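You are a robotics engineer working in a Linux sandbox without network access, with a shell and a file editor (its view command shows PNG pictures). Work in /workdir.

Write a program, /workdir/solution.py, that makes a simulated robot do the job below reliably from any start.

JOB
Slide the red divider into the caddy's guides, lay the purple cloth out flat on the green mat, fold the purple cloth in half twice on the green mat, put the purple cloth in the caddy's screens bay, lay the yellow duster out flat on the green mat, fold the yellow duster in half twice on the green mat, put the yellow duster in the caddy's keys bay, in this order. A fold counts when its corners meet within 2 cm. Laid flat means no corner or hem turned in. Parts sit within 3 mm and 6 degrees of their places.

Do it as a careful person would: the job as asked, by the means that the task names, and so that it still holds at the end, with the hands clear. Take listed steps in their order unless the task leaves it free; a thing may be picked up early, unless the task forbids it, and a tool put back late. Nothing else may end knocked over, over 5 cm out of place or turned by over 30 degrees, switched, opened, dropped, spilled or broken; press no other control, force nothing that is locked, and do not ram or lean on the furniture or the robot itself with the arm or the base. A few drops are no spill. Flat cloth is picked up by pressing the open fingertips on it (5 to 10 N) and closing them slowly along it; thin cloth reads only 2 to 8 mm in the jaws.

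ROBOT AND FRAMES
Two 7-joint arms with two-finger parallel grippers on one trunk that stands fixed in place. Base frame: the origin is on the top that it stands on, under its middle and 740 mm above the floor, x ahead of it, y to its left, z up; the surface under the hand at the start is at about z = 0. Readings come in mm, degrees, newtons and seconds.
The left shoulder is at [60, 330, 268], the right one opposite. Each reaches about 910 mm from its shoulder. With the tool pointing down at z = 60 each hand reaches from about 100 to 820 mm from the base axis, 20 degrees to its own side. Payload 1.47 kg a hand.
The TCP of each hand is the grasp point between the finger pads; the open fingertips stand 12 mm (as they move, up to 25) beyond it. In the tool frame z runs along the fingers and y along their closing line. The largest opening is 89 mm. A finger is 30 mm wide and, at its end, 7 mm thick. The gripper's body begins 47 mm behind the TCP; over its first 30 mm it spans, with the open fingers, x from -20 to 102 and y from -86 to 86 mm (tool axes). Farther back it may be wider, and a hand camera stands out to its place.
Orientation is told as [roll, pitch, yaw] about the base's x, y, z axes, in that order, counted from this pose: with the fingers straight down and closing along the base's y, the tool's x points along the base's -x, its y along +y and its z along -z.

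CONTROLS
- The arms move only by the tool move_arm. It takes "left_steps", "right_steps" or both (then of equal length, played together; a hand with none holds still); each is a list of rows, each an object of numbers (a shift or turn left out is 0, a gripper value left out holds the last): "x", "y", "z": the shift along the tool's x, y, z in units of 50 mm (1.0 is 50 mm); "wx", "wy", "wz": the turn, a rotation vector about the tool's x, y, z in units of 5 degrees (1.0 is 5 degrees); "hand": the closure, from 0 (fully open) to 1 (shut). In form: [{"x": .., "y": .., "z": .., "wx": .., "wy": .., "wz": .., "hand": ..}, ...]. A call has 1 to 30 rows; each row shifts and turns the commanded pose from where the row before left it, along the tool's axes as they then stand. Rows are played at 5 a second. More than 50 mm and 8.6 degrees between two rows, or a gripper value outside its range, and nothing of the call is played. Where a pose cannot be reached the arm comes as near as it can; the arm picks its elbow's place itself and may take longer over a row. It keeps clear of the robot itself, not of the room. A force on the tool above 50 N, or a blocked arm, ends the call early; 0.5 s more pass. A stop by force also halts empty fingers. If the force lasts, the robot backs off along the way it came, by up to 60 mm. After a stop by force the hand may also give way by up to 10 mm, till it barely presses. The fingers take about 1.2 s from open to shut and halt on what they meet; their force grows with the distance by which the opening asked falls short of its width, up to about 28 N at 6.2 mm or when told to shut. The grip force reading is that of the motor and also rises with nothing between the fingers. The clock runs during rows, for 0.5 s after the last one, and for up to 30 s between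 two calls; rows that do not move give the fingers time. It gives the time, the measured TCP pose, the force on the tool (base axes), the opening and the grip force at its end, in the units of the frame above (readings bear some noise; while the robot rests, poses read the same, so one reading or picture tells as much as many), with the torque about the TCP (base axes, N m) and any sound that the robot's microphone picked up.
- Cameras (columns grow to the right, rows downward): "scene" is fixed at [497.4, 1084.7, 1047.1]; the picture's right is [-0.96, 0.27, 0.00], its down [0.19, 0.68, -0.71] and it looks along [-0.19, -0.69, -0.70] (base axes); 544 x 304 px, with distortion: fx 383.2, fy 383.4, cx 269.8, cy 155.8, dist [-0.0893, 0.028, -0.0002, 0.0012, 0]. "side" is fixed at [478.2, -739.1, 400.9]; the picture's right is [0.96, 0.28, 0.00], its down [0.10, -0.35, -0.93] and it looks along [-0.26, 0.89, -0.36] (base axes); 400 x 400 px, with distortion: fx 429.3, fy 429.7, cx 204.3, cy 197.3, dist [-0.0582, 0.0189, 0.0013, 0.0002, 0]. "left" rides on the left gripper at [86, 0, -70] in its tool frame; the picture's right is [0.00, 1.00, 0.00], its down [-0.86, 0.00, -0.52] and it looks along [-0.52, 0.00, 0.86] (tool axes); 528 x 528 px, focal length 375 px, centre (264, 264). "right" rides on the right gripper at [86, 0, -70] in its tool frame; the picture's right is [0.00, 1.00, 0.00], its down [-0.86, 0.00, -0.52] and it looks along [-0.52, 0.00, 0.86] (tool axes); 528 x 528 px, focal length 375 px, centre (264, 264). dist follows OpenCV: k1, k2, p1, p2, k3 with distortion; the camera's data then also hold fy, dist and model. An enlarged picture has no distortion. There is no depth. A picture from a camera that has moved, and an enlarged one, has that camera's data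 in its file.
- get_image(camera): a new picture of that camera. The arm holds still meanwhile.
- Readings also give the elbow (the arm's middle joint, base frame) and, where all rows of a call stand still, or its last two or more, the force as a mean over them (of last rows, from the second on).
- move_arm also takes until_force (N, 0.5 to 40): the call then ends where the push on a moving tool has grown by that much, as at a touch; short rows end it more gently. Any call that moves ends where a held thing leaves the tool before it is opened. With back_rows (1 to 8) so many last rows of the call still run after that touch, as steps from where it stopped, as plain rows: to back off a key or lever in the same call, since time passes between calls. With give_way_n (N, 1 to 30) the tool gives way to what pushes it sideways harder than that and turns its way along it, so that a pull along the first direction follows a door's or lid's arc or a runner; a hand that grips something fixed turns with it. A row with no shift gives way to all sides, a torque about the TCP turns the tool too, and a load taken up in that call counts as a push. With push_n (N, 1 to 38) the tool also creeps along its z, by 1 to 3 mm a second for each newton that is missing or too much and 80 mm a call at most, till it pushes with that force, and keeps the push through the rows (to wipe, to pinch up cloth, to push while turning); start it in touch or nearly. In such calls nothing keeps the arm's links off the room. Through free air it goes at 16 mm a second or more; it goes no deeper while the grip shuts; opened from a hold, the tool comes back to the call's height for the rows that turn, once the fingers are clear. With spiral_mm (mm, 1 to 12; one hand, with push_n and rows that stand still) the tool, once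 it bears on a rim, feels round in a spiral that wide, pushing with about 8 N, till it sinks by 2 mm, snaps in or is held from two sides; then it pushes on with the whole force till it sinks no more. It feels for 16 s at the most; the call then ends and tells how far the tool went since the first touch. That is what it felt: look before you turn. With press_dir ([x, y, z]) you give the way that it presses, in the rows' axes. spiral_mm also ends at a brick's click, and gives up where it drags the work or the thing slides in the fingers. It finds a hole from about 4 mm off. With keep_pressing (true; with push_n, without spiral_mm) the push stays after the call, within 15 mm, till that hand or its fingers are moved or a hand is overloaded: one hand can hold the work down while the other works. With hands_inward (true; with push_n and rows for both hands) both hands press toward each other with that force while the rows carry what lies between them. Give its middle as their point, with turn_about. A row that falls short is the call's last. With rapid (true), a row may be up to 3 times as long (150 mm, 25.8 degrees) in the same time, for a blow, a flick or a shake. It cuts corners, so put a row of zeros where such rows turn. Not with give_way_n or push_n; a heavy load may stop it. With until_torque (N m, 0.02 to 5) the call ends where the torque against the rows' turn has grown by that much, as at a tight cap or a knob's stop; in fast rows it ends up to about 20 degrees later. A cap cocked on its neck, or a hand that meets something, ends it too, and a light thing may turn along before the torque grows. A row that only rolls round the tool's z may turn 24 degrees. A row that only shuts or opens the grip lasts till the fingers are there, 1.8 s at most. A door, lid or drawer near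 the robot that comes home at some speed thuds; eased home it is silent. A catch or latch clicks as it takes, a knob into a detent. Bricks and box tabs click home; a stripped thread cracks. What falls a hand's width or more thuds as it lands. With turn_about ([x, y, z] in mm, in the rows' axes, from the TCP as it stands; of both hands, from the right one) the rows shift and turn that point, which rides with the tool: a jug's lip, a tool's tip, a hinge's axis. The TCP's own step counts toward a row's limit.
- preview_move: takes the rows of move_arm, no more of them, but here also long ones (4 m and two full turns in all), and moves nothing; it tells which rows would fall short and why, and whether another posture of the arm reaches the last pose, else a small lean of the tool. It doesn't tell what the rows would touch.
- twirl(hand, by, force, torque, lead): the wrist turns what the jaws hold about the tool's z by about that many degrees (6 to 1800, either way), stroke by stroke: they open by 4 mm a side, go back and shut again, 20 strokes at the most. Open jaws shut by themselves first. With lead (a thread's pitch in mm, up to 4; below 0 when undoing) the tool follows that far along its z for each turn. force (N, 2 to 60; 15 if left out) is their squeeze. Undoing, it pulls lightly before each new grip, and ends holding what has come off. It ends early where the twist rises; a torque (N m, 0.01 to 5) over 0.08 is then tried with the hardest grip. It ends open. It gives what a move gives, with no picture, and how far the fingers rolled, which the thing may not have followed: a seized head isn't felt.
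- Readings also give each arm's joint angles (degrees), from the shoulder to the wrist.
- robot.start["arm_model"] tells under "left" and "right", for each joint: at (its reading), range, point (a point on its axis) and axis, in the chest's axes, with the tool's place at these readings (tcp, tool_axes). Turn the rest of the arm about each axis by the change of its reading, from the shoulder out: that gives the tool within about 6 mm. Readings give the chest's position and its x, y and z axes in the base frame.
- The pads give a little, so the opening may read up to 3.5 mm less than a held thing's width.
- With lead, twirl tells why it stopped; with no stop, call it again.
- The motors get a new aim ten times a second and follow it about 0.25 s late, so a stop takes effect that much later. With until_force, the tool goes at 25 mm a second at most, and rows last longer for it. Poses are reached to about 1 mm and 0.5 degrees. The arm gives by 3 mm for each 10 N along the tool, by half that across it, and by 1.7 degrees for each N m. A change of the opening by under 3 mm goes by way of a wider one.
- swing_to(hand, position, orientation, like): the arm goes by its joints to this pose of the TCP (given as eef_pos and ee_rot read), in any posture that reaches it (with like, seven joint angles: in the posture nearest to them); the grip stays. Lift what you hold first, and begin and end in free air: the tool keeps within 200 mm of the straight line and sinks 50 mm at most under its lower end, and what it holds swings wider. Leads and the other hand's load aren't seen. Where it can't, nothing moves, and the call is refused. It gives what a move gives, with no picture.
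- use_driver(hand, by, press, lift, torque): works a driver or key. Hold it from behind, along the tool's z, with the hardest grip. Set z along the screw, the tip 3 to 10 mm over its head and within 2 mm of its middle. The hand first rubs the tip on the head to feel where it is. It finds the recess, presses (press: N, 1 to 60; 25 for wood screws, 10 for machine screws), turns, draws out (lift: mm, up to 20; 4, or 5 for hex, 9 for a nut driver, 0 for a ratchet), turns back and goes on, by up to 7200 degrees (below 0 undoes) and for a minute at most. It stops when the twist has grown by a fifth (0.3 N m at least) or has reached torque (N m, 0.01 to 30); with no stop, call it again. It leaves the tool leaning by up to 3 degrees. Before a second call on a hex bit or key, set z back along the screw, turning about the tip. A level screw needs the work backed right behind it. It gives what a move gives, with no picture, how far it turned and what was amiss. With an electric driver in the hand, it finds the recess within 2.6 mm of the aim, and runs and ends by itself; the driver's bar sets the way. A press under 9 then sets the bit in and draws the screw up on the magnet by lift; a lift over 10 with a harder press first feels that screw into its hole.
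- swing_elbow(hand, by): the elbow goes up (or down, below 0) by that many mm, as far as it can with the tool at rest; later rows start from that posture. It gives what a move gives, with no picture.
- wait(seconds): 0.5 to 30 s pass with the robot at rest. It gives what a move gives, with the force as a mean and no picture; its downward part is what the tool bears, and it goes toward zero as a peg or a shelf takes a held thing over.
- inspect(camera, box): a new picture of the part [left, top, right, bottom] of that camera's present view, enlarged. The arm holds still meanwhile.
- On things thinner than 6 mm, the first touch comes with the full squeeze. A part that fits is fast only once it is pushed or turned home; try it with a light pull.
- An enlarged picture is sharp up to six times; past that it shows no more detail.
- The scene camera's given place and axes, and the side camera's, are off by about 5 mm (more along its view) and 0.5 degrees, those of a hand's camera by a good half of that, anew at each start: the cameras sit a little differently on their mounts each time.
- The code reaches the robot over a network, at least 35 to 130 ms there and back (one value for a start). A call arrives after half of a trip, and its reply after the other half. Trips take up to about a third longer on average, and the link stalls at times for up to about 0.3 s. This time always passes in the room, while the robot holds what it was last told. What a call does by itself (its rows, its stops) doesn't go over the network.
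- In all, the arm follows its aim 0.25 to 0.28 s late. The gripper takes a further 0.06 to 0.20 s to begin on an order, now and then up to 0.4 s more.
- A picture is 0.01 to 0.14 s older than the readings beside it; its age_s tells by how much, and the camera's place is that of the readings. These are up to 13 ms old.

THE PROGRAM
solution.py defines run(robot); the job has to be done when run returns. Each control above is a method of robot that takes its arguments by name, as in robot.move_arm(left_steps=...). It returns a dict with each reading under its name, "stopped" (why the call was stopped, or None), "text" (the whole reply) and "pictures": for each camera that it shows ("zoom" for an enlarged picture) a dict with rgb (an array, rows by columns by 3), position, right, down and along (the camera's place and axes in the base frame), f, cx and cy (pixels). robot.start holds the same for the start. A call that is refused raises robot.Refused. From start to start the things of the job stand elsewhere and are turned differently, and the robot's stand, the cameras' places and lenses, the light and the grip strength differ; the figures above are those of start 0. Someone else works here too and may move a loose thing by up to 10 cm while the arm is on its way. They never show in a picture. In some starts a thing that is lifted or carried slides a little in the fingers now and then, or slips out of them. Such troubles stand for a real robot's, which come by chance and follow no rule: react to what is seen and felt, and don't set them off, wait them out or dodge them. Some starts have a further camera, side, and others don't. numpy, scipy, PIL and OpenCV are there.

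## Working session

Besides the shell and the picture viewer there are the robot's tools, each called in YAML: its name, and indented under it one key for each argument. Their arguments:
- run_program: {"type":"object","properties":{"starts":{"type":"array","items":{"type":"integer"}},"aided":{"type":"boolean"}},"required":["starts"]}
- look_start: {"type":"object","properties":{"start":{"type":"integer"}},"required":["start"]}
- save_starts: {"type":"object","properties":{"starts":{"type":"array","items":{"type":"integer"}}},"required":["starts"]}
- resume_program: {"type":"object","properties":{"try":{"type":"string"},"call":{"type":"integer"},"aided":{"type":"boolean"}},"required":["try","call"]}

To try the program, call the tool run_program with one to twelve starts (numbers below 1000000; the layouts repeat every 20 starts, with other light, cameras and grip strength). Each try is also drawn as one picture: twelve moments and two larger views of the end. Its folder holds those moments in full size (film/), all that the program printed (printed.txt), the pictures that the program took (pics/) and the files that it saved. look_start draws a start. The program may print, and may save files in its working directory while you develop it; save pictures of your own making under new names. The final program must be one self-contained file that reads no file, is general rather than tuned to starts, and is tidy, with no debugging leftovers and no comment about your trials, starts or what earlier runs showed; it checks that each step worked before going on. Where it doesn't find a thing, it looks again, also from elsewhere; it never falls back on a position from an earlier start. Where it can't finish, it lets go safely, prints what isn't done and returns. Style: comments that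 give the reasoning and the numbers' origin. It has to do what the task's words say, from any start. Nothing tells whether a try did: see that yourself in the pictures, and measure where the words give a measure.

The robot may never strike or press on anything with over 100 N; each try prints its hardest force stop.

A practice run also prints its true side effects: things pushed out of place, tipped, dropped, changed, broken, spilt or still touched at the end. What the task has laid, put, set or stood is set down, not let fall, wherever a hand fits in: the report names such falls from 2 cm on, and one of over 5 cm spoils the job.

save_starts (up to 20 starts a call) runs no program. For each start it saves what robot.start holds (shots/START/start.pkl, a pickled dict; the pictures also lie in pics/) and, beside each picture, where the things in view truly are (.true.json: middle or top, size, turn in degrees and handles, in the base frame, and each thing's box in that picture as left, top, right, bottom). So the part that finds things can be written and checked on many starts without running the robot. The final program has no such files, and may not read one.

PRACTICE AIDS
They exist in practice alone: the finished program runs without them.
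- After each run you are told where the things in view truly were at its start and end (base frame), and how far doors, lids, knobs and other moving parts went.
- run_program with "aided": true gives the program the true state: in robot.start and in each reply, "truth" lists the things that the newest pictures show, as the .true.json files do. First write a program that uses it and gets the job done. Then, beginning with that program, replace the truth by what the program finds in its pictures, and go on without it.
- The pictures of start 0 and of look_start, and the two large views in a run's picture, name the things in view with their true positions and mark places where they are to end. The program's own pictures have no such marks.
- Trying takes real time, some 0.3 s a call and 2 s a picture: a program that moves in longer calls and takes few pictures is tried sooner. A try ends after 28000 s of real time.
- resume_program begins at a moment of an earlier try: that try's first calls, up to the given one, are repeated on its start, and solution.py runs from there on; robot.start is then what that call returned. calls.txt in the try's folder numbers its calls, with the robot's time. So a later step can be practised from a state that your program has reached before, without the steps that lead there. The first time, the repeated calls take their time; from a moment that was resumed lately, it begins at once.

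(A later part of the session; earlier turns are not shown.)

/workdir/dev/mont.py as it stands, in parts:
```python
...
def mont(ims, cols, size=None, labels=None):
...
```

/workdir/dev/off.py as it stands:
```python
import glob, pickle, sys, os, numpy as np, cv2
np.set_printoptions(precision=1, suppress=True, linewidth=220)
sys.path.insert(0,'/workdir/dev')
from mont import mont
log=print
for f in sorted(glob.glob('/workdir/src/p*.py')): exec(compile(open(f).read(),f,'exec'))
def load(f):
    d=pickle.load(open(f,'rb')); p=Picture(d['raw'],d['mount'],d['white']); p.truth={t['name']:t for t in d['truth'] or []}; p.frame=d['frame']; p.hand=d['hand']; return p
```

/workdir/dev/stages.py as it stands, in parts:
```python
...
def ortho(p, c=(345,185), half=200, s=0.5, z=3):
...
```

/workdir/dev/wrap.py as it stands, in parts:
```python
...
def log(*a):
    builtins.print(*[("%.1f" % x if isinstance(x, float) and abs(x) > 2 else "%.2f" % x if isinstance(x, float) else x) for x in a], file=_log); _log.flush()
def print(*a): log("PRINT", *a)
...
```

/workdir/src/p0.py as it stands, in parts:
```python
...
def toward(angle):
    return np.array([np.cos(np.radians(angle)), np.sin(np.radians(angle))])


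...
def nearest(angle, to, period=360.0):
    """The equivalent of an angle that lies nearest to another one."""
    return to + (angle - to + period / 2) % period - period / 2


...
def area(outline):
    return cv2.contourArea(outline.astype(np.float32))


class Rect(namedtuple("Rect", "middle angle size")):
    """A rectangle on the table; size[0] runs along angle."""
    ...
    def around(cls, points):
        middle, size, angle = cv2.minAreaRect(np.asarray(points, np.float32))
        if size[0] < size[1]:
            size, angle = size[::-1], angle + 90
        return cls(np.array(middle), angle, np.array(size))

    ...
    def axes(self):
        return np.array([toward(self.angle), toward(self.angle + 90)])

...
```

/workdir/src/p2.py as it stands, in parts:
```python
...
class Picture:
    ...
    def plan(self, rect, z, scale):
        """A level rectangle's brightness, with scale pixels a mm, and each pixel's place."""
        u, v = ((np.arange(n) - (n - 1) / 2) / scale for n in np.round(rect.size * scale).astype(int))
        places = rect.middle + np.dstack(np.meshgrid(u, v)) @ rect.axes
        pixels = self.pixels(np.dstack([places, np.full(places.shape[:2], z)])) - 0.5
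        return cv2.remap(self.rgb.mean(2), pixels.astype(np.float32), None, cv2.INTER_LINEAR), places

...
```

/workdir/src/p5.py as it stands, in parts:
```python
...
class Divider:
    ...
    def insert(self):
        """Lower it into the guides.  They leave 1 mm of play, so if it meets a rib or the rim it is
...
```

```bash
cd /workdir; cat src/p4.py; cat dev/b12.py; cat dev/b11.py; cat dev/q.py; cat dev/build.sh
```

```text
# ------------------------------------------------------------ seeing a cloth

# A place on a cloth's outline and the way into the cloth from there.
Edge = namedtuple("Edge", "place inward")


class Shape:
    """A cloth as seen from above."""

    def __init__(self, picture, pixels, z):
        self.picture, self.z = picture, z
        self.whole = picture.margin(pixels).min() > 2
        points = picture.on_level(pixels, z)
        if cv2.contourArea(points.astype(np.float32), True) < 0:
            points = points[::-1]
        points = gaussian_filter1d(points, 1.0, axis=0, mode="wrap")
        points = np.vstack([points, points[:1]])
        way = np.r_[0, np.cumsum(np.linalg.norm(np.diff(points, axis=0), axis=1))]
        # Anticlockwise, a point for each mm.
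        self.outline = np.stack([np.interp(np.arange(way[-1]), way, c) for c in points.T], 1)
        self.middle = self.outline.mean(0)
        self.cover = area(self.outline) / CLOTH_SIDE ** 2
        self.corners = self.fit_corners()

    def fit_corners(self):
        """Where the lines through the middle parts of the four sides meet, anticlockwise."""
        corners = Rect.around(self.outline).corners
        for _ in range(2):
            normals, offsets = [], []
            for a, b in zip(corners, np.roll(corners, -1, 0)):
                along, depth = ((self.outline - a) @ v / length(b - a) ** 2 for v in (b - a, perp(b - a)))
                side = self.outline[(np.abs(along - 0.5) < 0.36) & (depth < 0.2)]
                if len(side) < 20:
                    return corners
                line = cv2.fitLine(side.astype(np.float32), cv2.DIST_L1, 0, 0.01, 0.01)[:, 0]
                normals.append(perp(line[:2]))
                offsets.append(normals[-1] @ line[2:])
            if max(abs(normals[i - 1] @ normals[i]) for i in range(4)) > 0.4:
                return corners
            corners = np.array([np.linalg.solve([normals[i - 1], normals[i]], [offsets[i - 1], offsets[i]])
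                                for i in range(4)], float)
        return corners

    def sides(self):
        """The lengths of the sides; side i runs from corner i to the next."""
        return np.linalg.norm(np.roll(self.corners, -1, 0) - self.corners, axis=1)

    def missing(self):
        """How far the cloth stays short of each corner."""
        return cKDTree(self.outline).query(self.corners)[0]

    def crooked(self):
        """How far each hem strays from its line."""
        lines = np.linspace(self.corners, np.roll(self.corners, -1, 0), 41)[5:-5]
        return cKDTree(self.outline).query(lines)[0].max(0)

    def side_edge(self, i, share=0.5):
        """The point at that share of side i."""
        a, b = self.corners[i % 4], self.corners[(i + 1) % 4]
        return Edge(a + (b - a) * share, unit(perp(b - a)))

    def side_toward(self, direction):
        return int(np.argmax((self.corners + np.roll(self.corners, -1, 0)) @ direction))

    def crossings(self, spot, direction):
        """Where a band, 24 mm wide, through a spot leaves the cloth: along a direction and against it."""
        along, aside = ((self.outline - spot) @ np.array([direction, perp(direction)]).T).T
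        along = along[np.abs(aside) < 12]
        return np.array([spot + direction * np.median(along[way * (along - along.mean()) > 0]) for way in (1, -1)])

    def ledge(self, edge):
        """How far inside an edge the hem of an upper layer lies, or 0.  It shows as a shadow with a
        bright line behind it, which differ by 6 % or more; wrinkles and grain make under 4 %."""
        bands = [Rect(edge.place + 35 * toward(angle), angle, np.array([64, 36])) for angle in heading(edge.inward) + np.arange(-12, 13, 4)]
        profiles = [self.picture.plan(band, self.z, 2)[0].mean(0) for band in bands]
        # 67 makes a sharp step read as its height.
        steps = (-67 * gaussian_filter1d(np.log1p(profiles), 3, order=3)).max(0)[6:]
        log("LEDGE %.3f" % steps.max(), 6 + steps.argmax() / 2)  # DEV
        return 6 + steps.argmax() / 2 if steps.max() > 0.048 else 0

    def misfit(self):
        """About how far the corners of a cloth folded twice are apart: layers that lie askew
        make the rectangle around it larger and leave a part of that rectangle bare."""
        size, side = Rect.around(self.outline).size, CLOTH_SIDE / 2
        return np.abs(size - side).max() + (size.prod() - area(self.outline)) / side

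    def point(self, index):
        return self.outline[np.mod(index, len(self.outline))]

    def index(self, place):
        return int(np.argmin(np.linalg.norm(self.outline - place, axis=1)))

    def turns(self, reach):
        """By how much the outline turns at each point, taken over that reach to either side."""
        a, b = self.outline - np.roll(self.outline, reach, 0), np.roll(self.outline, -reach, 0) - self.outline
        return np.degrees(np.arctan2(a[:, 0] * b[:, 1] - a[:, 1] * b[:, 0], (a * b).sum(1)))

    def tips(self):
        """The indices at which the outline turns by over 35 degrees."""
        turns = (self.turns(8) + self.turns(20)) / 2
        return np.flatnonzero((turns == maximum_filter1d(turns, 31, mode="wrap")) & (turns > 35))

    def cornerlike(self, tip):
        """The cloth's own corners stand far out and are square at any reach (78 degrees, with blur)."""
        return length(self.point(tip) - self.middle) - sum(abs(self.turns(reach)[tip] - 78) for reach in (8, 16, 24))

    def hem(self, tip, way, inset):
        """The edge at that inset from a tip, going anticlockwise (way 1) or clockwise (-1)."""
        edge = self.point(tip + way * (max(6, inset - 16) + np.arange(32)))
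        inward, middle = way * unit(perp(edge[-1] - edge[0])), self.point(tip + way * inset)
        return Edge(middle + inward * ((edge - middle) @ inward).min(), inward)

    def bulge(self, first, count):
        """How far a stretch of the outline strays from its chord."""
        points = self.point(first + np.sign(count) * np.arange(abs(count) + 1)) - self.point(first)
        return np.abs(points @ unit(perp(points[-1]))).max()

    def straight(self, tip, way):
        """How far the outline runs straight from a tip."""
        return next((count for count in range(20, 140, 4) if self.bulge(tip, way * count) > 7), 140) - 8

    def bare_sides(self):
        """The stretches (flaw, first tip, last tip) that look like a whole side between square corners."""
        found = []
        for first, last in itertools.permutations(self.tips(), 2):
            chord, count = self.point(last) - self.point(first), (last - first) % len(self.outline)
            if abs(length(chord) - CLOTH_SIDE + 8) < 28 and count < 1.15 * CLOTH_SIDE:
                skew = max(abs((self.point(tip + way * reach) - self.point(tip)) @ unit(chord))
                           for tip, way in ((first, -1), (last, 1)) for reach in (20, 45))
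                found.append((self.bulge(first, count) + skew + abs(length(chord) - CLOTH_SIDE + 4) / 2, first, last))
        log("BARE", [(round(f), self.point(a).round().tolist(), self.point(b).round().tolist()) for f, a, b in found])  # DEV
        return [side for side in found if side[0] < 42]

def dstow(self, packet, end):
    arms, bench = self.arms, self.bench
    hand = "right"; bench.park("left")
    c = packet.side_edge(packet.side_toward(-self.left), 1.0).place
    edge = Edge(c, unit(packet.middle - c))
    yaw = jaws_along(edge.inward, easy_yaw(hand, packet.middle))
    self.clamp({hand: (edge, yaw)}, OPT["bite4"], 10, OPT["lead4"])
    start = arms.place(hand)[:2]
    arms.go({hand: [fingertips(start + edge.inward * s, z, yaw) for s, z in ((14, 70), (50, 130), (80, 220))]}, step=20)
    bay = bench.bay(end); way = unit(bay.axes[0] - bay.axes[1]); yaw = jaws_along(way, yaw)
    arms.go({hand: fingertips(bay.middle - way * 140, 220, yaw)}, step=30, rest=4)
    self.eyes.snap(hand); tlog(self.colour); log("HANG")
    self.lower({hand: [fingertips(bay.middle + way * s * 1.4, 14 + (z - 14) * 1.3, yaw) for s, z in self.STOWING]}, 12)
    self.let_go(hand)
    packet = self.find(bay.middle, 4)
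    log("STOWED", bay.outside(packet.outline).max())
def dev_run(robot):
    n = layout(robot) % 12
    B = quick_bench(robot); B.track_caddy = lambda: B.eyes.snap("right")
    colour, end = ("yellow", 1) if n < 6 else ("purple", -1)
    v = [(21, 20, .42), (23, 24, .42), (21, 20, .33), (19, 22, .5), (23, 20, .5), (34, 6, 1),  (21, 20, .42), (23, 24, .42), (21, 20, .33), (19, 22, .5), (23, 20, .5), (26, 6, 1)][n]
    OPT.update(dict(zip(("bite4", "lead4", "share4"), v)), tries=6, peek=0, past=12); log("OPT", *v)
    C = Cloth(B, colour, colour)
    packet = C.second_fold(C.first_fold(C.spread(B.glimpse(colour, 4000, C.home))))
    dstow(C, packet, 1) if v[2] == 1 else C.stow(packet, end)
    log("DONE")
def dev_run(robot):
    n = layout(robot) % 12
    B = Bench(robot); B.find_mat(); Divider(B).fit()
    colour, end = ("yellow", 1) if n < 6 else ("purple", -1)
    o = [dict(reject2=1), dict(reject2=1, share4=0.33), dict(reject4=1), dict(rejectF=1), dict(rejectS=1), dict(lead4=15, share4=0.5)][n % 6]
    OPT.update(o, tries=12, peek=0, again=2); log("OPT", *o.items())
    Cloth(B, colour, colour).put_away(end); log("DONE"); B.park(*HANDS)
def quick_bench(robot):
    B = Bench(robot); B.find_mat()
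    B.caddy = Rect(np.array([330., -165]), 0., CADDY_SIZE); t = truth("divider stand")
    B.stand = Rect(np.array(t["centre"][:2]), t["yaw"], STAND_SIZE)
    return B
def nth():
    x = truth("divider stand")["centre"][0]
    return int(np.argmin(np.abs(np.array([303, 203, 270, 307, 227, 286, 260, 314, 296, 292]) - x)))
def tcloth(C): return truth(C.colour + (" cloth" if C.colour == "purple" else " duster"))
#!/bin/bash
cd /workdir; cat src/p*.py dev/wrap.py dev/$1.py > solution.py; python3 -c "import ast;ast.parse(open('solution.py').read())"; date
python3 dev/lint.py
```

```bash
cd /workdir; cat dev/wrap.py; cat dev/at.py; cat dev/ly2.py; cat dev/sum.py; ls runs | tail -30
```

```text
# ---- DEV wrapper
import time, pickle, builtins
np.set_printoptions(precision=1, suppress=True, linewidth=220)
_log = open("log.txt", "w"); _T0 = time.time(); _n = [0]; LAST = {}; CALLS = [0]
FIRST_PICS = {}
def log(*a):
    builtins.print(*[("%.1f" % x if isinstance(x, float) and abs(x) > 2 else "%.2f" % x if isinstance(x, float) else x) for x in a], file=_log); _log.flush()
def print(*a): log("PRINT", *a)
def log_move(A, steps, goals, options):
    r = A.reply
    log("  mv#%d" % CALLS[0], len(next(iter(steps.values()))), "t=%.1f T=%d" % (r["t"], time.time() - _T0), *["%s %s e%s F%s o%s" % (h[0], A.measured(h), A.measured(h)[:3] - goals[h][:3], np.array(r.get(h + "_mean force", r[h + "_contact_force"])), r[h + "_opening"]) for h in goals], options or "", ("STOP " + r["stopped"][:150]) if r["stopped"] else "", ("SHORT " + r["text"][:400].replace("\n", " | ") + str([r[h + "_joint angles"] for h in goals])) if not options and max(length(A.measured(h)[:3] - goals[h][:3]) for h in goals) > 12 else "", *[(k, v) for k, v in r.items() if "short" in k or "sound" in k or "heard" in k])
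def keep(hand, raw, eyes):
    pickle.dump(dict(hand=hand, raw=raw, mount=eyes.mount[hand], white=eyes.white[hand], truth=LAST.get("truth"), frame=eyes.arms.frame(hand)), open("k%03d.pkl" % CALLS[0], "wb"))
def truth(name):
    return LAST.get("all", {}).get(name)
def tlog(name):
    t = next((x for x in LAST.get("truth") or [] if x["name"].startswith(name)), None)
    if t and "own_corners" in t: log("   TRUTH k%03d" % CALLS[0], np.array(t["own_corners"]).astype(int).tolist(), "open", t["lies_open"], "top", t["top_z"])
    elif t: log("   TRUTH k%03d" % CALLS[0], t["centre"], t["yaw"], t.get("tilt"))
    return t
class Proxy:
    def __init__(self, robot):
        self._r = robot; self.start = dict(robot.start); self.Refused = robot.Refused; self._note(robot.start)
        self.start["pictures"] = dict(self.start["pictures"])
        self.resumed = robot.start.get("t", 1) > 0
        if "t" not in self.start: self.start = dict(robot.wait(seconds=0.5), pictures={})
        for h in HANDS:
            if h not in self.start["pictures"]: self.start["pictures"][h] = self.get_image(camera=h)["pictures"][h]
            FIRST_PICS[h] = self.start["pictures"][h]
    def _note(self, r):
        if r.get("truth") and r.get("pictures"):
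            LAST["truth"] = r["truth"]; LAST.setdefault("all", {}).update({x["name"]: x for x in r["truth"]})
    def __getattr__(self, name):
        def call(**kw):
            r = getattr(self._r, name)(**kw); CALLS[0] += 1; self._note(r); return r
        return call
LAYOUT = [[342.8, 519.5],[428.2, 476.9],[342.8, 509.7],[392.3, 506.8],[375.0, 519.6],[385.7, 511.6],[422.2, 481.9],[372.7, 483.8],[454.0, 471.3],[418.1, 439.2],[309.3, 476.6],[396.0, 482.5],[354.7, 452.3],[372.1, 516.8],[299.9, 387.1],[368.6, 491.9],[364.2, 527.2],[388.9, 509.4],[394.5, 505.0],[387.1, 510.8]]
def layout(robot):
    return int(np.argmin(np.linalg.norm(np.array(LAYOUT) - robot.start["left_eef_pos"][:2], axis=1)))
job = run
def run(robot):
    import traceback
    try: dev_run(Proxy(robot))
    except Exception: log("EXC", traceback.format_exc())
    log("END real", time.time() - _T0)
# at.py RUNNO[:starts] MARK scale cols half [back] [colour index]: the SHAPE picture before each MARK line
import sys; sys.path.insert(0,'/workdir/dev')
from stages import *
ims=[];L=[]
run,_,sel=sys.argv[1].partition(':')
for d in sorted(glob.glob('/workdir/runs/%s_*'%run),key=lambda d:int(d.split('start')[1])):
    ks=[];n=d.split('start')[1];j=0
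    for l in open(d+'/log.txt'):
        m=re.match(r"SHAPE (k\d+) .*corners (\[\[.*?\]\])",l)
        if m: ks.append((m.group(1),np.mean(eval(m.group(2)),0)))
        if l.strip()=='DONE' or l.startswith('DONE spread'): j+=1
        if re.match(sys.argv[2],l) and (not sel or n in sel.split(',') or n+'py'[min(j,1)] in sel.split(',') or sel=='py'[min(j,1)]):
            for b in eval(sys.argv[6]) if len(sys.argv)>6 else [1]:
                k,c=ks[-b]; ims.append(ortho(load(d+'/'+k+'.pkl'),c,float(sys.argv[5]),float(sys.argv[3]),6)); L.append(n+' '+k)
cv2.imwrite('/workdir/tmp/m.png',mont(ims,int(sys.argv[4]),None,L))
# layer offsets by identity: F1: near-far at left, right; F2/ST: layers 2,3,4 relative to layer 1
import re,glob,sys
import numpy as np
f=lambda v:','.join('%d'%x for x in v)
for run in sys.argv[1:]:
  for d in sorted(glob.glob('/workdir/runs/%s_*'%run),key=lambda d:int(d.split('start')[1])):
    c=None;out=''
    for l in open(d+'/log.txt'):
        if 'TRUTH' in l and '[[' in l: c=np.array(eval(re.search(r"\[\[.*\]\]",l).group(0)))
        if l.startswith('GRIP1'):
            m=c.mean(0); o=[int(np.argmax((c-m)[:,:2]@v)) for v in ((-1,1),(1,1),(-1,-1),(1,-1))]; out+='\n     ' if out else ''
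        if l.startswith('FOLD1'): q=c[o]; out+=' F1 %s %s |'%(f(q[0]-q[1]),f(q[2]-q[3]))
        if l.startswith(('FOLD2','STOWED')):
            q=c[o]; out+=' %s %s %s %s =%d|'%(l[0]+'2T'[l[0]=='S'],f(q[0]-q[1]),f(q[2]-q[1]),f(q[3]-q[1]),np.linalg.norm(q[:,None]-q,axis=2).max())
    if out: print(run+'.'+d.split('start')[1],out)
import sys,glob,re,numpy as np,itertools
def spread(c):
    c=np.array(c,float); return max(np.linalg.norm(a-b) for a,b in itertools.combinations(c,2))
def pairs(c):
    c=np.array(c,float); d=lambda i,j:np.linalg.norm(c[i]-c[j])
    return min(max(d(0,1),d(2,3)),max(d(0,3),d(1,2)))
for d in sorted(glob.glob('/workdir/runs/%s_*'%sys.argv[1]),key=lambda d:int(d.split('start')[1])):
    out=[];c=None
    for l in open(d+'/log.txt'):
        l=l.strip()
        m=re.match(r"TRUTH k\d+ (\[\[.*\]\])",l)
        if m: c=eval(m.group(1))
        elif l.startswith('PROBE'): out.append('p')
        elif l.startswith('CADDY'): out.append('C')
        elif l.startswith('SIGHT'): out.append('s')
        elif l.startswith('divider fit'): out.append('f'+l.split()[2].strip('[],')) if float(l.split()[2].strip('[],'))<0.45 else 0
        elif l.startswith('DRAG'): out.append('D')
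        elif l.startswith('SPAN'): out.append('S%d'%float(l.split()[1]))
        elif l.startswith('IRON'): out.append('i')
        elif l.startswith('SHIFT'): out.append('sh')
        elif l.startswith('TAKE'):
            g=eval(l[l.index('{'):])
            if min(g.values())<=0.7: out.append('x')
        elif l.startswith('FLAT'): out.append('FLAT')
        elif l.startswith('FOLD1'): out.append('F1:%d'%(pairs(c) if c else -1))
        elif l.startswith('FOLD2'): out.append('F2:%d'%(spread(c) if c else -1))
        elif l.startswith('STOWED'): out.append('ST:%d'%(spread(c) if c else -1))
        elif l.startswith('PEEK1'): out.append('(%d)'%(pairs(c) if c else -1))
        elif l.startswith('PEEK2') or l.startswith('HANG'): out.append('(%d)'%(spread(c) if c else -1))
        elif l.startswith('OPT'): out.append(l[4:])
        elif l.startswith('LEFT'): out.append('LEFT')
        elif l.startswith('AGAIN'): out.append('AGAIN')
        elif l.startswith('NOTE'): out.append(l[5:])
        elif l.startswith('DONE') and 'mat' not in l: out.append('|')
        elif l.startswith('PRINT'): out.append(l[l.index('('):])
        elif l.startswith('EXC'): out.append('EXC')
        elif 'Error' in l: out.append(l[:100])
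        elif l.startswith('END'): out.append('T%d'%float(l.split()[2]))
        elif 'STOP' in l and 'by as much' not in l: out.append('!'+l.split()[0][2:])
    print(d.split('start')[1],' '.join(out))
068_start4
068_start5
068_start6
068_start7
068_start8
068_start9
069_start20
069_start21
069_start22
069_start23
069_start24
069_start25
069_start26
069_start27
069_start28
069_start29
069_start30
069_start31
070_start0
070_start1
070_start10
070_start11
070_start2
070_start3
070_start4
070_start5
070_start6
070_start7
070_start8
070_start9
```

```bash
cd /workdir; python3 dev/sum.py 070; python3 dev/ly2.py 070 | head -60
```

```text
0 21 20 0.42 D !#36 S331 part S206 S214 tug i FLAT S217 F1:24 over 6.0 6.0 miss14,6 lack18 i i i F2:34 m17 (23) ST:14 m17 out-15 | T769
1 23 24 0.42 D !#40 S319 D S220 S215 D S302 part S185 S177 S216 i i i i i tug EXC T946
2 21 20 0.33 D S330 part S200 S211 tug i FLAT S211 F1:18 over 4.0 2.00 miss3,3 lack16 i i i F2:15 m10 (35) ST:20 m15 out-11 | T814
3 19 22 0.50 D S320 part S205 S223 tug i FLAT S216 F1:18 over 2.00 4.0 miss3,5 lack13 i i i F2:16 m12 (69) ST:83 m33 out-17 | T848
4 23 20 0.50 D S329 part S201 S217 tug i i FLAT S206 F1:10 over 2.00 0.00 miss4,3 lack19 i i i F2:14 m10 (41) ST:19 m16 out-16 | T782
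5 34 6 1 D S328 part S198 S214 tug i i FLAT S211 F1:13 over 4.0 2.00 miss2,3 lack12 i i i F2:10 m12 (30) ST:38 | T697
6 21 20 0.42 D S335 part S214 S226 tug FLAT S209 F1:2 over 1.00 2.00 miss3,2 lack18 i i i F2:32 m12 (46) ST:40 m28 out-15 | T730
7 23 24 0.42 D S335 part !#67 S216 S231 tug FLAT S207 F1:6 over 2.00 0.00 miss5,3 i F1:20 over 3.0 0.00 miss5,4 lack15 i i i F2:11 m13 (28) ST:20 m28 out-18 | T780
8 21 20 0.33 D S335 part S217 S228 tug FLAT S210 F1:5 over 4.0 4.0 miss10,2 lack20 i i i F2:17 m12 (31) ST:14 m15 out-13 | T684
9 19 22 0.50 D S335 part S217 S231 tug FLAT S208 F1:2 over 1.00 4.0 miss3,3 lack12 i i i F2:8 m9 !#116 (31) ST:9 m11 out-19 | T756
10 23 20 0.50 D S335 part S213 S235 FLAT S208 F1:4 over 2.00 5.0 miss3,1 lack19 i i i F2:10 m10 (78) ST:67 m40 out-13 | T666
11 26 6 1 D S335 part S225 S236 FLAT S212 F1:6 over 2.00 3.0 miss2,1 lack19 i i i F2:12 m8 (33) ST:43 | T809
070.0  F1 -2,17,5 -21,12,0 | F2 1,15,3 4,15,3 30,17,2 =34| ST -7,12,2 -7,12,4 -5,1,3 =14|
070.2  F1 2,5,18 4,5,3 | F2 1,7,2 -1,7,11 -4,-2,14 =15| ST -3,6,4 -8,1,12 -9,-10,16 =20|
070.3  F1 2,3,18 2,2,7 | F2 0,4,4 0,6,9 -3,-5,15 =16| ST -49,61,2 -60,58,0 -61,51,13 =83|
070.4  F1 -1,2,10 -1,1,3 | F2 0,5,2 5,12,5 7,9,9 =14| ST -4,14,2 2,18,2 3,17,9 =19|
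070.5  F1 1,5,13 -1,3,12 | F2 1,5,4 3,9,4 4,1,10 =10| ST -19,31,3 -19,33,3 -22,21,14 =38|
070.6  F1 0,-1,0 0,-2,2 | F2 1,2,0 32,2,2 3,-1,1 =32| ST -10,0,0 30,0,1 14,-3,4 =40|
070.7  F1 0,5,0 -3,4,4 | F1 -5,-2,0 -2,1,20 | F2 -3,4,0 1,7,1 -3,-4,1 =11| ST -1,4,0 19,5,2 16,1,3 =20|
070.8  F1 0,5,0 -1,4,1 | F2 -1,6,0 7,16,4 5,13,8 =17| ST -4,4,1 -11,4,4 -11,3,9 =14|
070.9  F1 -1,2,0 1,2,1 | F2 -2,1,1 0,4,3 0,0,8 =8| ST 2,8,0 -2,7,3 -2,5,8 =9|
070.10  F1 0,3,0 0,4,2 | F2 2,7,0 3,7,3 2,4,10 =10| ST -48,22,0 -51,22,3 -67,-3,8 =67|
070.11  F1 1,6,0 1,3,2 | F2 1,8,0 5,11,3 3,7,9 =12| ST -17,40,0 -15,39,7 -20,20,20 =43|
```

```bash
cd /workdir; python3 dev/at.py 070:0,6,8 "FOLD1|FOLD2|STOWED" 2.2 3 100; grep -n "TRUTH\|IRON\|FOLD\|NOTE" runs/070_start6/log.txt | tail -22
```

```text
32:   TRUTH k035 [[419, 216, 21], [326, 18, 11], [438, 183, 3], [266, 342, 26]] open 0.48 top 41.0
47:   TRUTH k046 [[441, 185, 13], [274, 25, 13], [440, 169, 3], [292, 354, 21]] open 0.44 top 24.0
49:NOTE part
55:   TRUTH k052 [[392, 148, 15], [270, 29, 14], [439, 171, 3], [292, 354, 21]] open 0.47 top 35.0
74:   TRUTH k066 [[213, 288, 3], [219, 34, 8], [460, 39, 3], [463, 291, 7]] open 0.96 top 14.0
76:NOTE tug
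84:   TRUTH k074 [[193, 287, 3], [197, 33, 8], [449, 41, 3], [446, 289, 6]] open 0.99 top 9.0
102:   TRUTH k087 [[311, 293, 3], [315, 39, 13], [315, 41, 11], [311, 294, 3]] open 0.50 top 13.0
104:FOLD1
107:NOTE over 1.00 2.00
108:NOTE miss3,2
117:   TRUTH k095 [[311, 294, 3], [339, 267, 38], [336, 251, 28], [311, 295, 3]] open 0.25 top 38.0
118:NOTE lack18
122:IRON
127:IRON
132:IRON
138:   TRUTH k112 [[312, 297, 3], [343, 297, 5], [314, 294, 4], [311, 295, 3]] open 0.25 top 19.0
140:FOLD2
141:NOTE m12
151:   TRUTH k121 [[196, -56, 62], [226, -55, 65], [197, -48, 82], [202, -90, 63]] open 0.10 top 194.0
156:   TRUTH k125 [[173, -107, 5], [213, -107, 6], [197, -110, 9], [183, -107, 5]] open 0.26 top 29.0
159:NOTE m28 out-15
```

View /workdir/tmp/m.png

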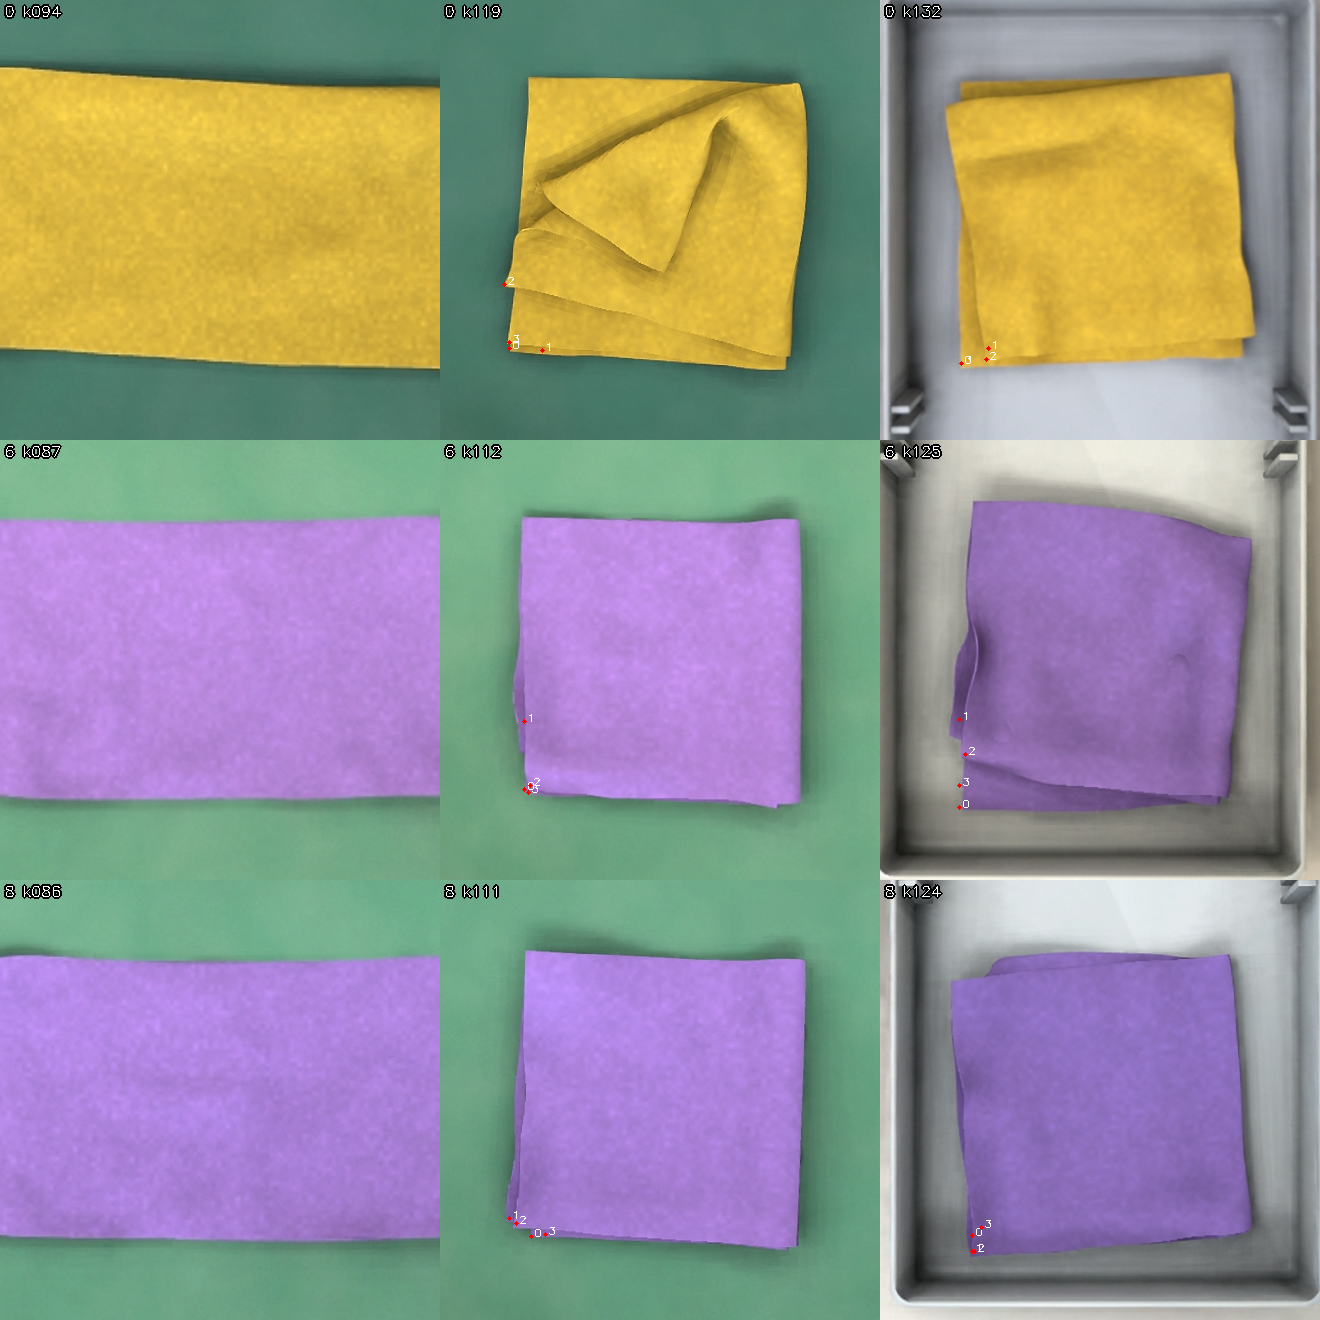

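```bash
cd /workdir; python3 dev/ly2.py 062 063 064 065 066 067 068 069 | grep -o "^0[0-9.]*\|F2 [^|]*" | awk '/^0/{n=$0;k=0;next}{k++; if(k==1)print n,$0}' | awk -F= '{n++; if($2>19){print; b++}} END{print b,"of",n}'; for r in 040 042 044 046 048 050 052 054 056 058 060; do echo $r $(grep -h "^OPT" runs/${r}_start{0,1,2,3}/log.txt 2>/dev/null| cut -c1-70 | tr '\n' ';'); done
```

```text
063.0 F2 19,6,2 25,43,2 7,30,0 =49
063.1 F2 28,48,2 12,34,0 2,31,12 =55
063.2 F2 23,18,3 9,18,5 3,-14,10 =38
063.6 F2 19,24,0 10,24,0 6,20,2 =30
063.8 F2 12,16,0 1,13,0 -3,11,5 =20
064.0 F2 -2,-2,3 6,18,6 4,12,6 =21
064.1 F2 -6,-2,1 8,33,9 -23,-5,3 =49
064.4 F2 -2,1,0 7,16,0 -7,3,10 =21
064.10 F2 2,2,0 17,14,12 7,13,8 =25
069.27 F2 1,9,1 13,19,3 8,14,6 =23
10 of 44
040
042
044
046
048 OPT 0 25.0;OPT 70 30.0;OPT 35 25.0;OPT 0 34.0;OPT 70 25.0;OPT 35 34.0;OPT 0 30.0;OPT 70 34.0;
050
052
054 OPT 1 40 2 30;OPT 3 40 8 30;OPT 7 40 2 30;OPT 1 37 8 24;
056 OPT 7 16 28 45 45;OPT 7 20 34 45 45;OPT 7 25 40 45 45;OPT 7 30 32 45 45;
058 OPT (390, 464) (1,) 12 28 0 105;OPT (390, 464) (-1,) 12 28 0 105;OPT (390, 464) (1,) 16 22 0 105;OPT (390, 464) (-1,) 16 22 0 105;
060
```

```bash
cd /workdir; python3 dev/ly2.py 065 066 067 068 069 | grep -o "^0[0-9.]*\|F2 [^|]*" | awk '/^0/{n=$0;k=0;printf "\n%s ",n;next}{printf "%s; ",$0}' | cut -c1-140; cat > dev/lk.py <<'EOF'
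# lk.py RUN[:starts]: the picture taken while the second fold is held
import sys; sys.path.insert(0,'/workdir/dev')
from stages import *
ims=[];L=[]
for a in sys.argv[1:]:
  run,_,sel=a.partition(':')
  for d in sorted(glob.glob('/workdir/runs/%s_*'%run),key=lambda d:int(d.split('start')[1])):
    n=d.split('start')[1]
    if sel and n not in sel.split(','): continue
    for l in open(d+'/log.txt'):
        m=re.match(r"\s+TRUTH (k\d+) (\[\[.*\]\])",l)
        if m: k=m.group(1); c=m.group(2)
        if l.startswith('NOTE lack'):
            print(run,n,c); ims.append(ortho(load(d+'/'+k+'.pkl'),np.array([365,240]),90,1.8,15)); L.append(n+' '+k)
cv2.imwrite('/workdir/tmp/m.png',mont(ims,4,None,L))
EOF
echo; python3 dev/lk.py 070
```

```text
070 0 [[313, 296, 18], [315, 284, 10], [338, 258, 22], [320, 274, 30]]
070 2 [[313, 294, 21], [311, 288, 3], [308, 252, 13], [313, 253, 26]]
070 3 [[316, 292, 22], [314, 291, 3], [311, 256, 15], [315, 254, 29]]
070 4 [[313, 289, 20], [314, 288, 8], [322, 243, 21], [325, 242, 32]]
070 5 [[313, 295, 18], [312, 290, 3], [321, 248, 19], [323, 257, 39]]
070 6 [[311, 294, 3], [339, 267, 38], [336, 251, 28], [311, 295, 3]]
070 7 [[308, 292, 3], [343, 276, 17], [329, 252, 42], [313, 293, 3]]
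070 8 [[311, 298, 3], [330, 253, 36], [325, 248, 22], [313, 295, 3]]
070 9 [[312, 293, 3], [333, 251, 41], [329, 252, 32], [314, 294, 3]]
070 10 [[313, 296, 3], [324, 241, 30], [319, 236, 22], [311, 292, 3]]
070 11 [[315, 297, 3], [325, 242, 26], [321, 242, 14], [314, 291, 3]]Traceback (most recent call last):
  File "/workdir/dev/ly2.py", line 14, in <module>
    q=c[o]; out+=' %s %s %s %s =%d|'%(l[0]+'2T'[l[0]=='S'],f(q[0]-q[1]),f(q[2]-q[1]),f(q[3]-q[1]),np.linalg.norm(q[:,None]-q,axis=2).max())
        ^
NameError: name 'o' is not defined
```

View /workdir/tmp/m.png

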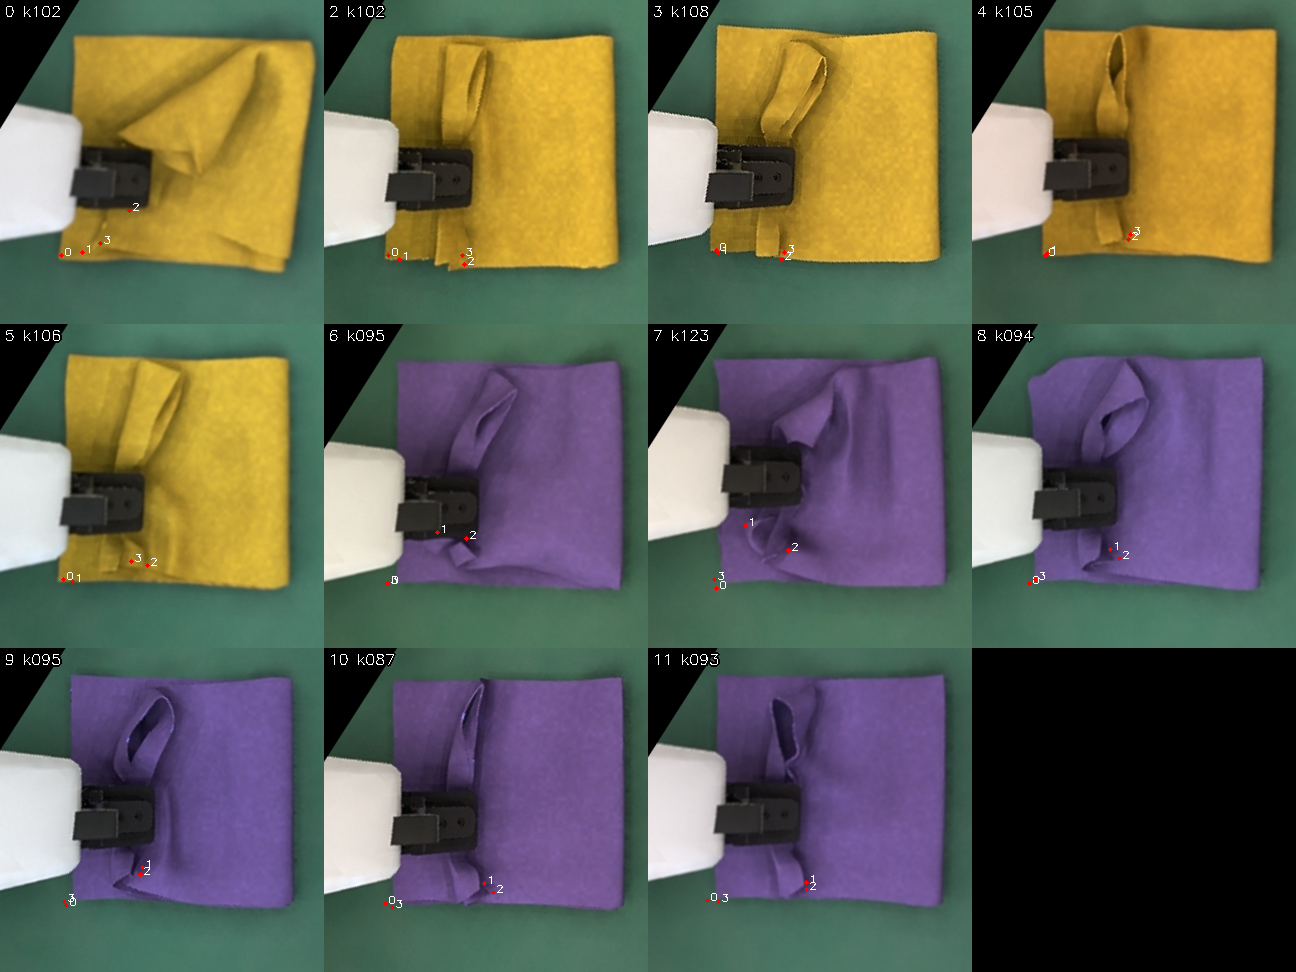

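```bash
cd /workdir; cat dev/f2v.py dev/f2x.py; sed -n 1,148p src/p2.py
```

```text
import sys; sys.path.insert(0,'/workdir/dev')
from stages import *
import pickle
rows=[]
for d in sorted(glob.glob('/workdir/runs/0[4-9]*_*')):
    run=d.split('/')[-1][:3]
    if int(run)<int(sys.argv[1]): continue
    try: L=open(d+'/log.txt').read().split('\n')
    except: continue
    c=None;k=None
    for l in L:
        if 'TRUTH' in l and '[[' in l: c=np.array(eval(re.search(r"\[\[.*\]\]",l).group(0)))
        m=re.match(r"SHAPE (k\d+) cover.*corners (\[\[.*?\]\])",l)
        if m: k=m.group(1); mid=np.mean(eval(m.group(2)),0)
        if l.startswith(('FOLD2','STOWED')) and c is not None and k:
            try: p=load(d+'/'+k+'.pkl')
            except Exception as e: continue
            shs=[Shape(p,b[0],9) for col in ('yellow','purple') for b in [p.blobs(col,9,4000)] if b]
            if not shs: continue
            sh=min(shs,key=lambda s:length(s.middle-mid))
            rows.append(dict(id=run+'.'+d.split('start')[1]+' '+k,file=d+'/'+k+'.pkl',kind=l[0],c=c,outline=sh.outline,corners=sh.corners,sides=sh.sides(),missing=sh.missing(),crooked=sh.crooked(),cover=sh.cover))
pickle.dump(rows,open('/workdir/tmp/f2v.pkl','wb')); print(len(rows))
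exec(open('/workdir/dev/f2w.py').read().split("lim=")[0])
def auc(x,y): return np.mean(x[y][:,None]>x[~y][None])
y=np.array([r['s3'] for r in rows]); use=(y<=19)|(y>=23); bad=y>20.5
for r in rows:
    R=Rect.around(r['outline']); f=r['f']
    f['void']=(R.size.prod()-area(r['outline']))/126
    f['depth']=-R.outside(r['outline']).min()
    f['cm']=cKDTree(r['outline']).query(R.corners)[0].max()
    f['nfill']=1-f['fill']
    f['a']=f['void']+f['rectmax']; f['b']=f['void']+f['rect']/2; f['c']=f['void']+f['ptp']/2; f['d']=f['void']+f['miss']; f['e']=f['void']+f['rectmax']/2+f['miss']/2
for k in rows[0]['f']:
    x=np.array([r['f'][k] for r in rows]); t=np.percentile(x[y<=19],[80,90,97])
    print(k,'auc %.3f'%auc(x[use],bad[use]),'thr',np.round(t,3).tolist(),'caught',[round(float(np.mean(x[y>=23]>v)),2) for v in t])
print((y<=19).sum(),(y>=23).sum())
for r in sorted(rows,key=lambda r:r['f']['a']):
    if r['kind']=='F' and r['id']>='056' and (r['f']['a']>14 or r['s3']>20): print(r['id'],'a %.0f void %.0f s3 %d s2 %d'%(r['f']['a'],r['f']['void'],r['s3'],r['s2']),end=' | ')
# ------------------------------------------------------------------- cameras

# Each colour as a score that is positive on it, from r = (R - G) / sum and
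# b = (B - G) / sum with the table balanced to grey.  The limits lie half way
# between the table (0, 0) or the mat (-0.15, -0.05) and purple (0.06, 0.19),
# yellow (0.08, -0.24) or red (0.33, 0); second terms shut out wood and blue.
COLOURS = {
    "green": lambda r, b: np.minimum(-r - 0.07, 0.04 - b),
    "purple": lambda r, b: np.minimum(b + 0.3 * r - 0.08, r + 0.09),
    "yellow": lambda r, b: np.minimum(-b - 0.14, -b - 1.7 * r),
    "red": lambda r, b: r - 0.12 - np.abs(b),
}


class Picture:
    """A picture with its camera; mount corrects the camera's place and axes."""

    def __init__(self, raw, mount=np.zeros(6), white=None):
        self.raw = raw
        rgb = cv2.GaussianBlur(raw["rgb"].astype(np.float32), (0, 0), 0.7)
        if white is None:
            pale = (rgb.min(2) > 0.7 * rgb.max(2)) & (rgb.min(2) > 60)
            white = np.median(rgb[pale], 0) if pale.any() else np.ones(3)
        self.white = white
        self.rgb = (rgb * white.mean() / white).astype(np.float32)
        self.centre = np.array([raw["cx"], raw["cy"]])
        self.remount(mount)

    def remount(self, mount):
        axes = np.array([self.raw[name] for name in ("right", "down", "along")]).T
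        self.place = self.raw["position"] + axes @ mount[:3]
        self.axes = axes @ turned(mount[3:])

    def pixels(self, points):
        local = (points - self.place) @ self.axes
        return self.centre + self.raw["f"] * local[..., :2] / np.maximum(local[..., 2:], 1)

    def rays(self, pixels):
        return (pixels - self.centre) / self.raw["f"] @ self.axes.T[:2] + self.axes[:, 2]

    def on_level(self, pixels, z):
        rays = self.rays(pixels)
        return self.place[:2] + rays[..., :2] * (z - self.place[2]) / np.minimum(rays[..., 2:], -1e-3)

    def margin(self, pixels):
        """How many pixels from the picture's border."""
        return np.minimum(pixels, self.rgb.shape[1::-1] - pixels).min(-1)

    def plan(self, rect, z, scale):
        """A level rectangle's brightness, with scale pixels a mm, and each pixel's place."""
        u, v = ((np.arange(n) - (n - 1) / 2) / scale for n in np.round(rect.size * scale).astype(int))
        places = rect.middle + np.dstack(np.meshgrid(u, v)) @ rect.axes
        pixels = self.pixels(np.dstack([places, np.full(places.shape[:2], z)])) - 0.5
        return cv2.remap(self.rgb.mean(2), pixels.astype(np.float32), None, cv2.INTER_LINEAR), places

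    def score(self, colour):
        red, green, blue = cv2.split(self.rgb)
        total = red + green + blue + 20  # 20 keeps the grain of dark parts colourless
        return COLOURS[colour]((red - green) / total, (blue - green) / total)

    def blobs(self, colour, z, least):
        """Outlines, in fractions of pixels, of the patches of over least mm2, largest first."""
        score = self.score(colour)
        slope = np.dstack(np.gradient(score)[::-1])
        mask = cv2.morphologyEx((score > 0).astype(np.uint8), cv2.MORPH_CLOSE, np.ones((3, 3)))
        found = []
        for contour in cv2.findContours(mask, cv2.RETR_EXTERNAL, cv2.CHAIN_APPROX_NONE)[0]:
            u, v = contour[:, 0].T
            to_edge = -slope[v, u] * (score[v, u] / ((slope[v, u] ** 2).sum(1) + 1e-9))[:, None]
            pixels = contour[:, 0] + 0.5 + np.clip(to_edge, -1, 1)
            places = self.on_level(pixels, z)
            if WORKPLACE.outside(places.mean(0)) < 0 and area(places) > least:
                found.append(pixels)
        return sorted(found, key=area, reverse=True)


class Eyes:
    """The two hand cameras."""

    def __init__(self, robot, arms):
        self.robot, self.arms = robot, arms
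        self.mount = {hand: np.zeros(6) for hand in HANDS}
        self.white = dict.fromkeys(HANDS)

    def snap(self, hand, point=None, width=None):
        """A picture from where the hand is, enlarged to that width round a point if one is given."""
        if point is None:
            raw = self.robot.get_image(camera=hand)["pictures"][hand]
        else:
            whole = self.robot.start["pictures"][hand]
            whole = FIRST_PICS[hand]  # DEV
            size = len(whole["rgb"])
            place, axes = self.arms.frame(hand)
            x, y, z = (point - place) @ axes - CAMERA_IN_TOOL
            scale = whole["f"] / (0.86 * z - 0.52 * x)  # 0.86, 0.52: the camera's tilt on the hand
            half = np.clip(scale * width / 2, size / 12, size / 2)
            middle = np.clip(size / 2 + scale * np.array([y, -0.86 * x - 0.52 * z]), half, size - half)
            box = [int(v) for v in (*middle - half, *middle + half)]
            raw = self.robot.inspect(camera=hand, box=box)["pictures"]["zoom"]
        keep(hand, raw, self)  # DEV
        return Picture(raw, self.mount[hand], self.white[hand])

    def go_to(self, hand, camera, yaw=None, pitch=19.0, gap=WIDE_OPEN):
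        """Put the camera at a place.  At a pitch of 19 degrees the part of the
        picture that the fingers leave free is centred straight below it."""
        yaw = easy_yaw(hand, camera) if yaw is None else nearest(yaw, easy_yaw(hand, camera))
        lean = toward(yaw) * pitch
        self.arms.travel(hand, [Way(camera - tool_axes(yaw, lean) @ CAMERA_IN_TOOL, yaw, lean, gap)])

    def look(self, hand, *view, **options):
        self.go_to(hand, *view, **options)
        return self.snap(hand)

    def calibrate(self, hand, spot):
        """Find the camera's true mount, as that for which the mat's edges seen from
        four sides fall on one rectangle.  Returns the rectangle."""
        turns = np.array([120, 40, -40, -120])
        if self.arms.yaw(hand) < easy_yaw(hand, spot):
            turns = -turns
        pictures = [self.look(hand, at(spot, height), easy_yaw(hand, spot) + turn, pitch)
                    for turn, pitch, height in zip(turns, (14, 34, 30, 12), (370, 290, 400, 330))]
        self.white[hand] = np.median([p.white / p.white.mean() for p in pictures], 0)
        pictures = [p for p in pictures if p.blobs("green", MAT_TOP, 30000)]
        if len(pictures) < 3:
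            return None
        edges = [p.blobs("green", MAT_TOP, 30000)[0] for p in pictures]
        edges = [e[p.margin(e) > 4][::3] for p, e in zip(pictures, edges)]

        def places(mount):
            for picture in pictures:
                picture.remount(mount)
            return np.vstack([p.on_level(e, MAT_TOP) for p, e in zip(pictures, edges)])

        def misfit(x, used):
            # The mount is known to within about 3 mm and 0.3 degrees.
            expected = x[:6] / [3, 3, 3, 0.3, 0.3, 0.3]
            return np.r_[Rect(x[6:8], x[8], x[9:]).outside(places(x[:6])[used]), expected]

        mat = Rect.around(places(np.zeros(6)))
        x = np.r_[np.zeros(6), mat.middle, mat.angle, mat.size]
        for limit in (12, 4, 1.5):  # sheds the edges of whatever hides a part of the mat
            used = np.abs(misfit(x, slice(None))[:-6]) < limit
            x = least_squares(misfit, x, args=(used,)).x
        self.mount[hand] = x[:6]
        log("CALIB", hand, np.round(x, 2).tolist(), used.mean(), misfit(x, used).std())  # DEV
        return Rect(x[6:8], x[8], x[9:]) if used.mean() > 0.5 else None
```

```bash
cd /workdir; python3 dev/f2v.py 60; cat > dev/f2y.py <<'EOF'
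import sys; sys.path.insert(0,'/workdir/dev')
from stages import *
import pickle
from scipy.ndimage import gaussian_filter
rows=pickle.load(open('/workdir/tmp/f2v.pkl','rb'))
out=[]
for r in rows:
    p=load(r['file']); c=r['c']; s3=np.linalg.norm(c[:,None]-c,axis=2).max()
    R=Rect.around(r['outline']); side=126
    m=np.abs(R.size-side).max()+(R.size.prod()-area(r['outline']))/side
    R2=Rect(R.middle,nearest(R.angle,0,90),np.array([150.,150.]))
    img,pl=p.plan(R2,9,2); img=np.log1p(img)
    depth=cKDTree(r['outline']).query(pl)[0]
    mask=np.zeros(img.shape,np.uint8); cv2.fillPoly(mask,[((r['outline']-R2.middle)@R2.axes.T*2+149.5).round().astype(np.int32)],1); depth*=mask
    best=np.zeros(img.shape)
    u,v=np.meshgrid(*[np.arange(-24,25)]*2)
    for a in range(0,180,12):
        x,y=u*toward(a)[0]+v*toward(a)[1],-u*toward(a)[1]+v*toward(a)[0]
        k=(3*x/3-(x/3)**3)*np.exp(-x**2/18-y**2/200); k/=k[x>0].sum()
        best=np.maximum(best,np.abs(cv2.filter2D(img,-1,k.astype(np.float32))))
    best*=depth>5
    out.append((r['id'],r['kind'],s3,m,[best[depth>d].max() for d in (12,16,20,25)],img,best))
pickle.dump(out,open('/workdir/tmp/f2y.pkl','wb'))
for o in sorted(out,key=lambda o:o[4][2]):
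    if o[3]<26: print(o[0],o[1],'s%d m%d'%o[2:4],'%.0f %.0f %.0f %.0f'%tuple(100*np.array(o[4])),'BAD' if o[2]>20.5 else '')
EOF
python3 dev/f2y.py | paste - - | column -t -s$'\t'
```

```text
149bash: column: command not found
```

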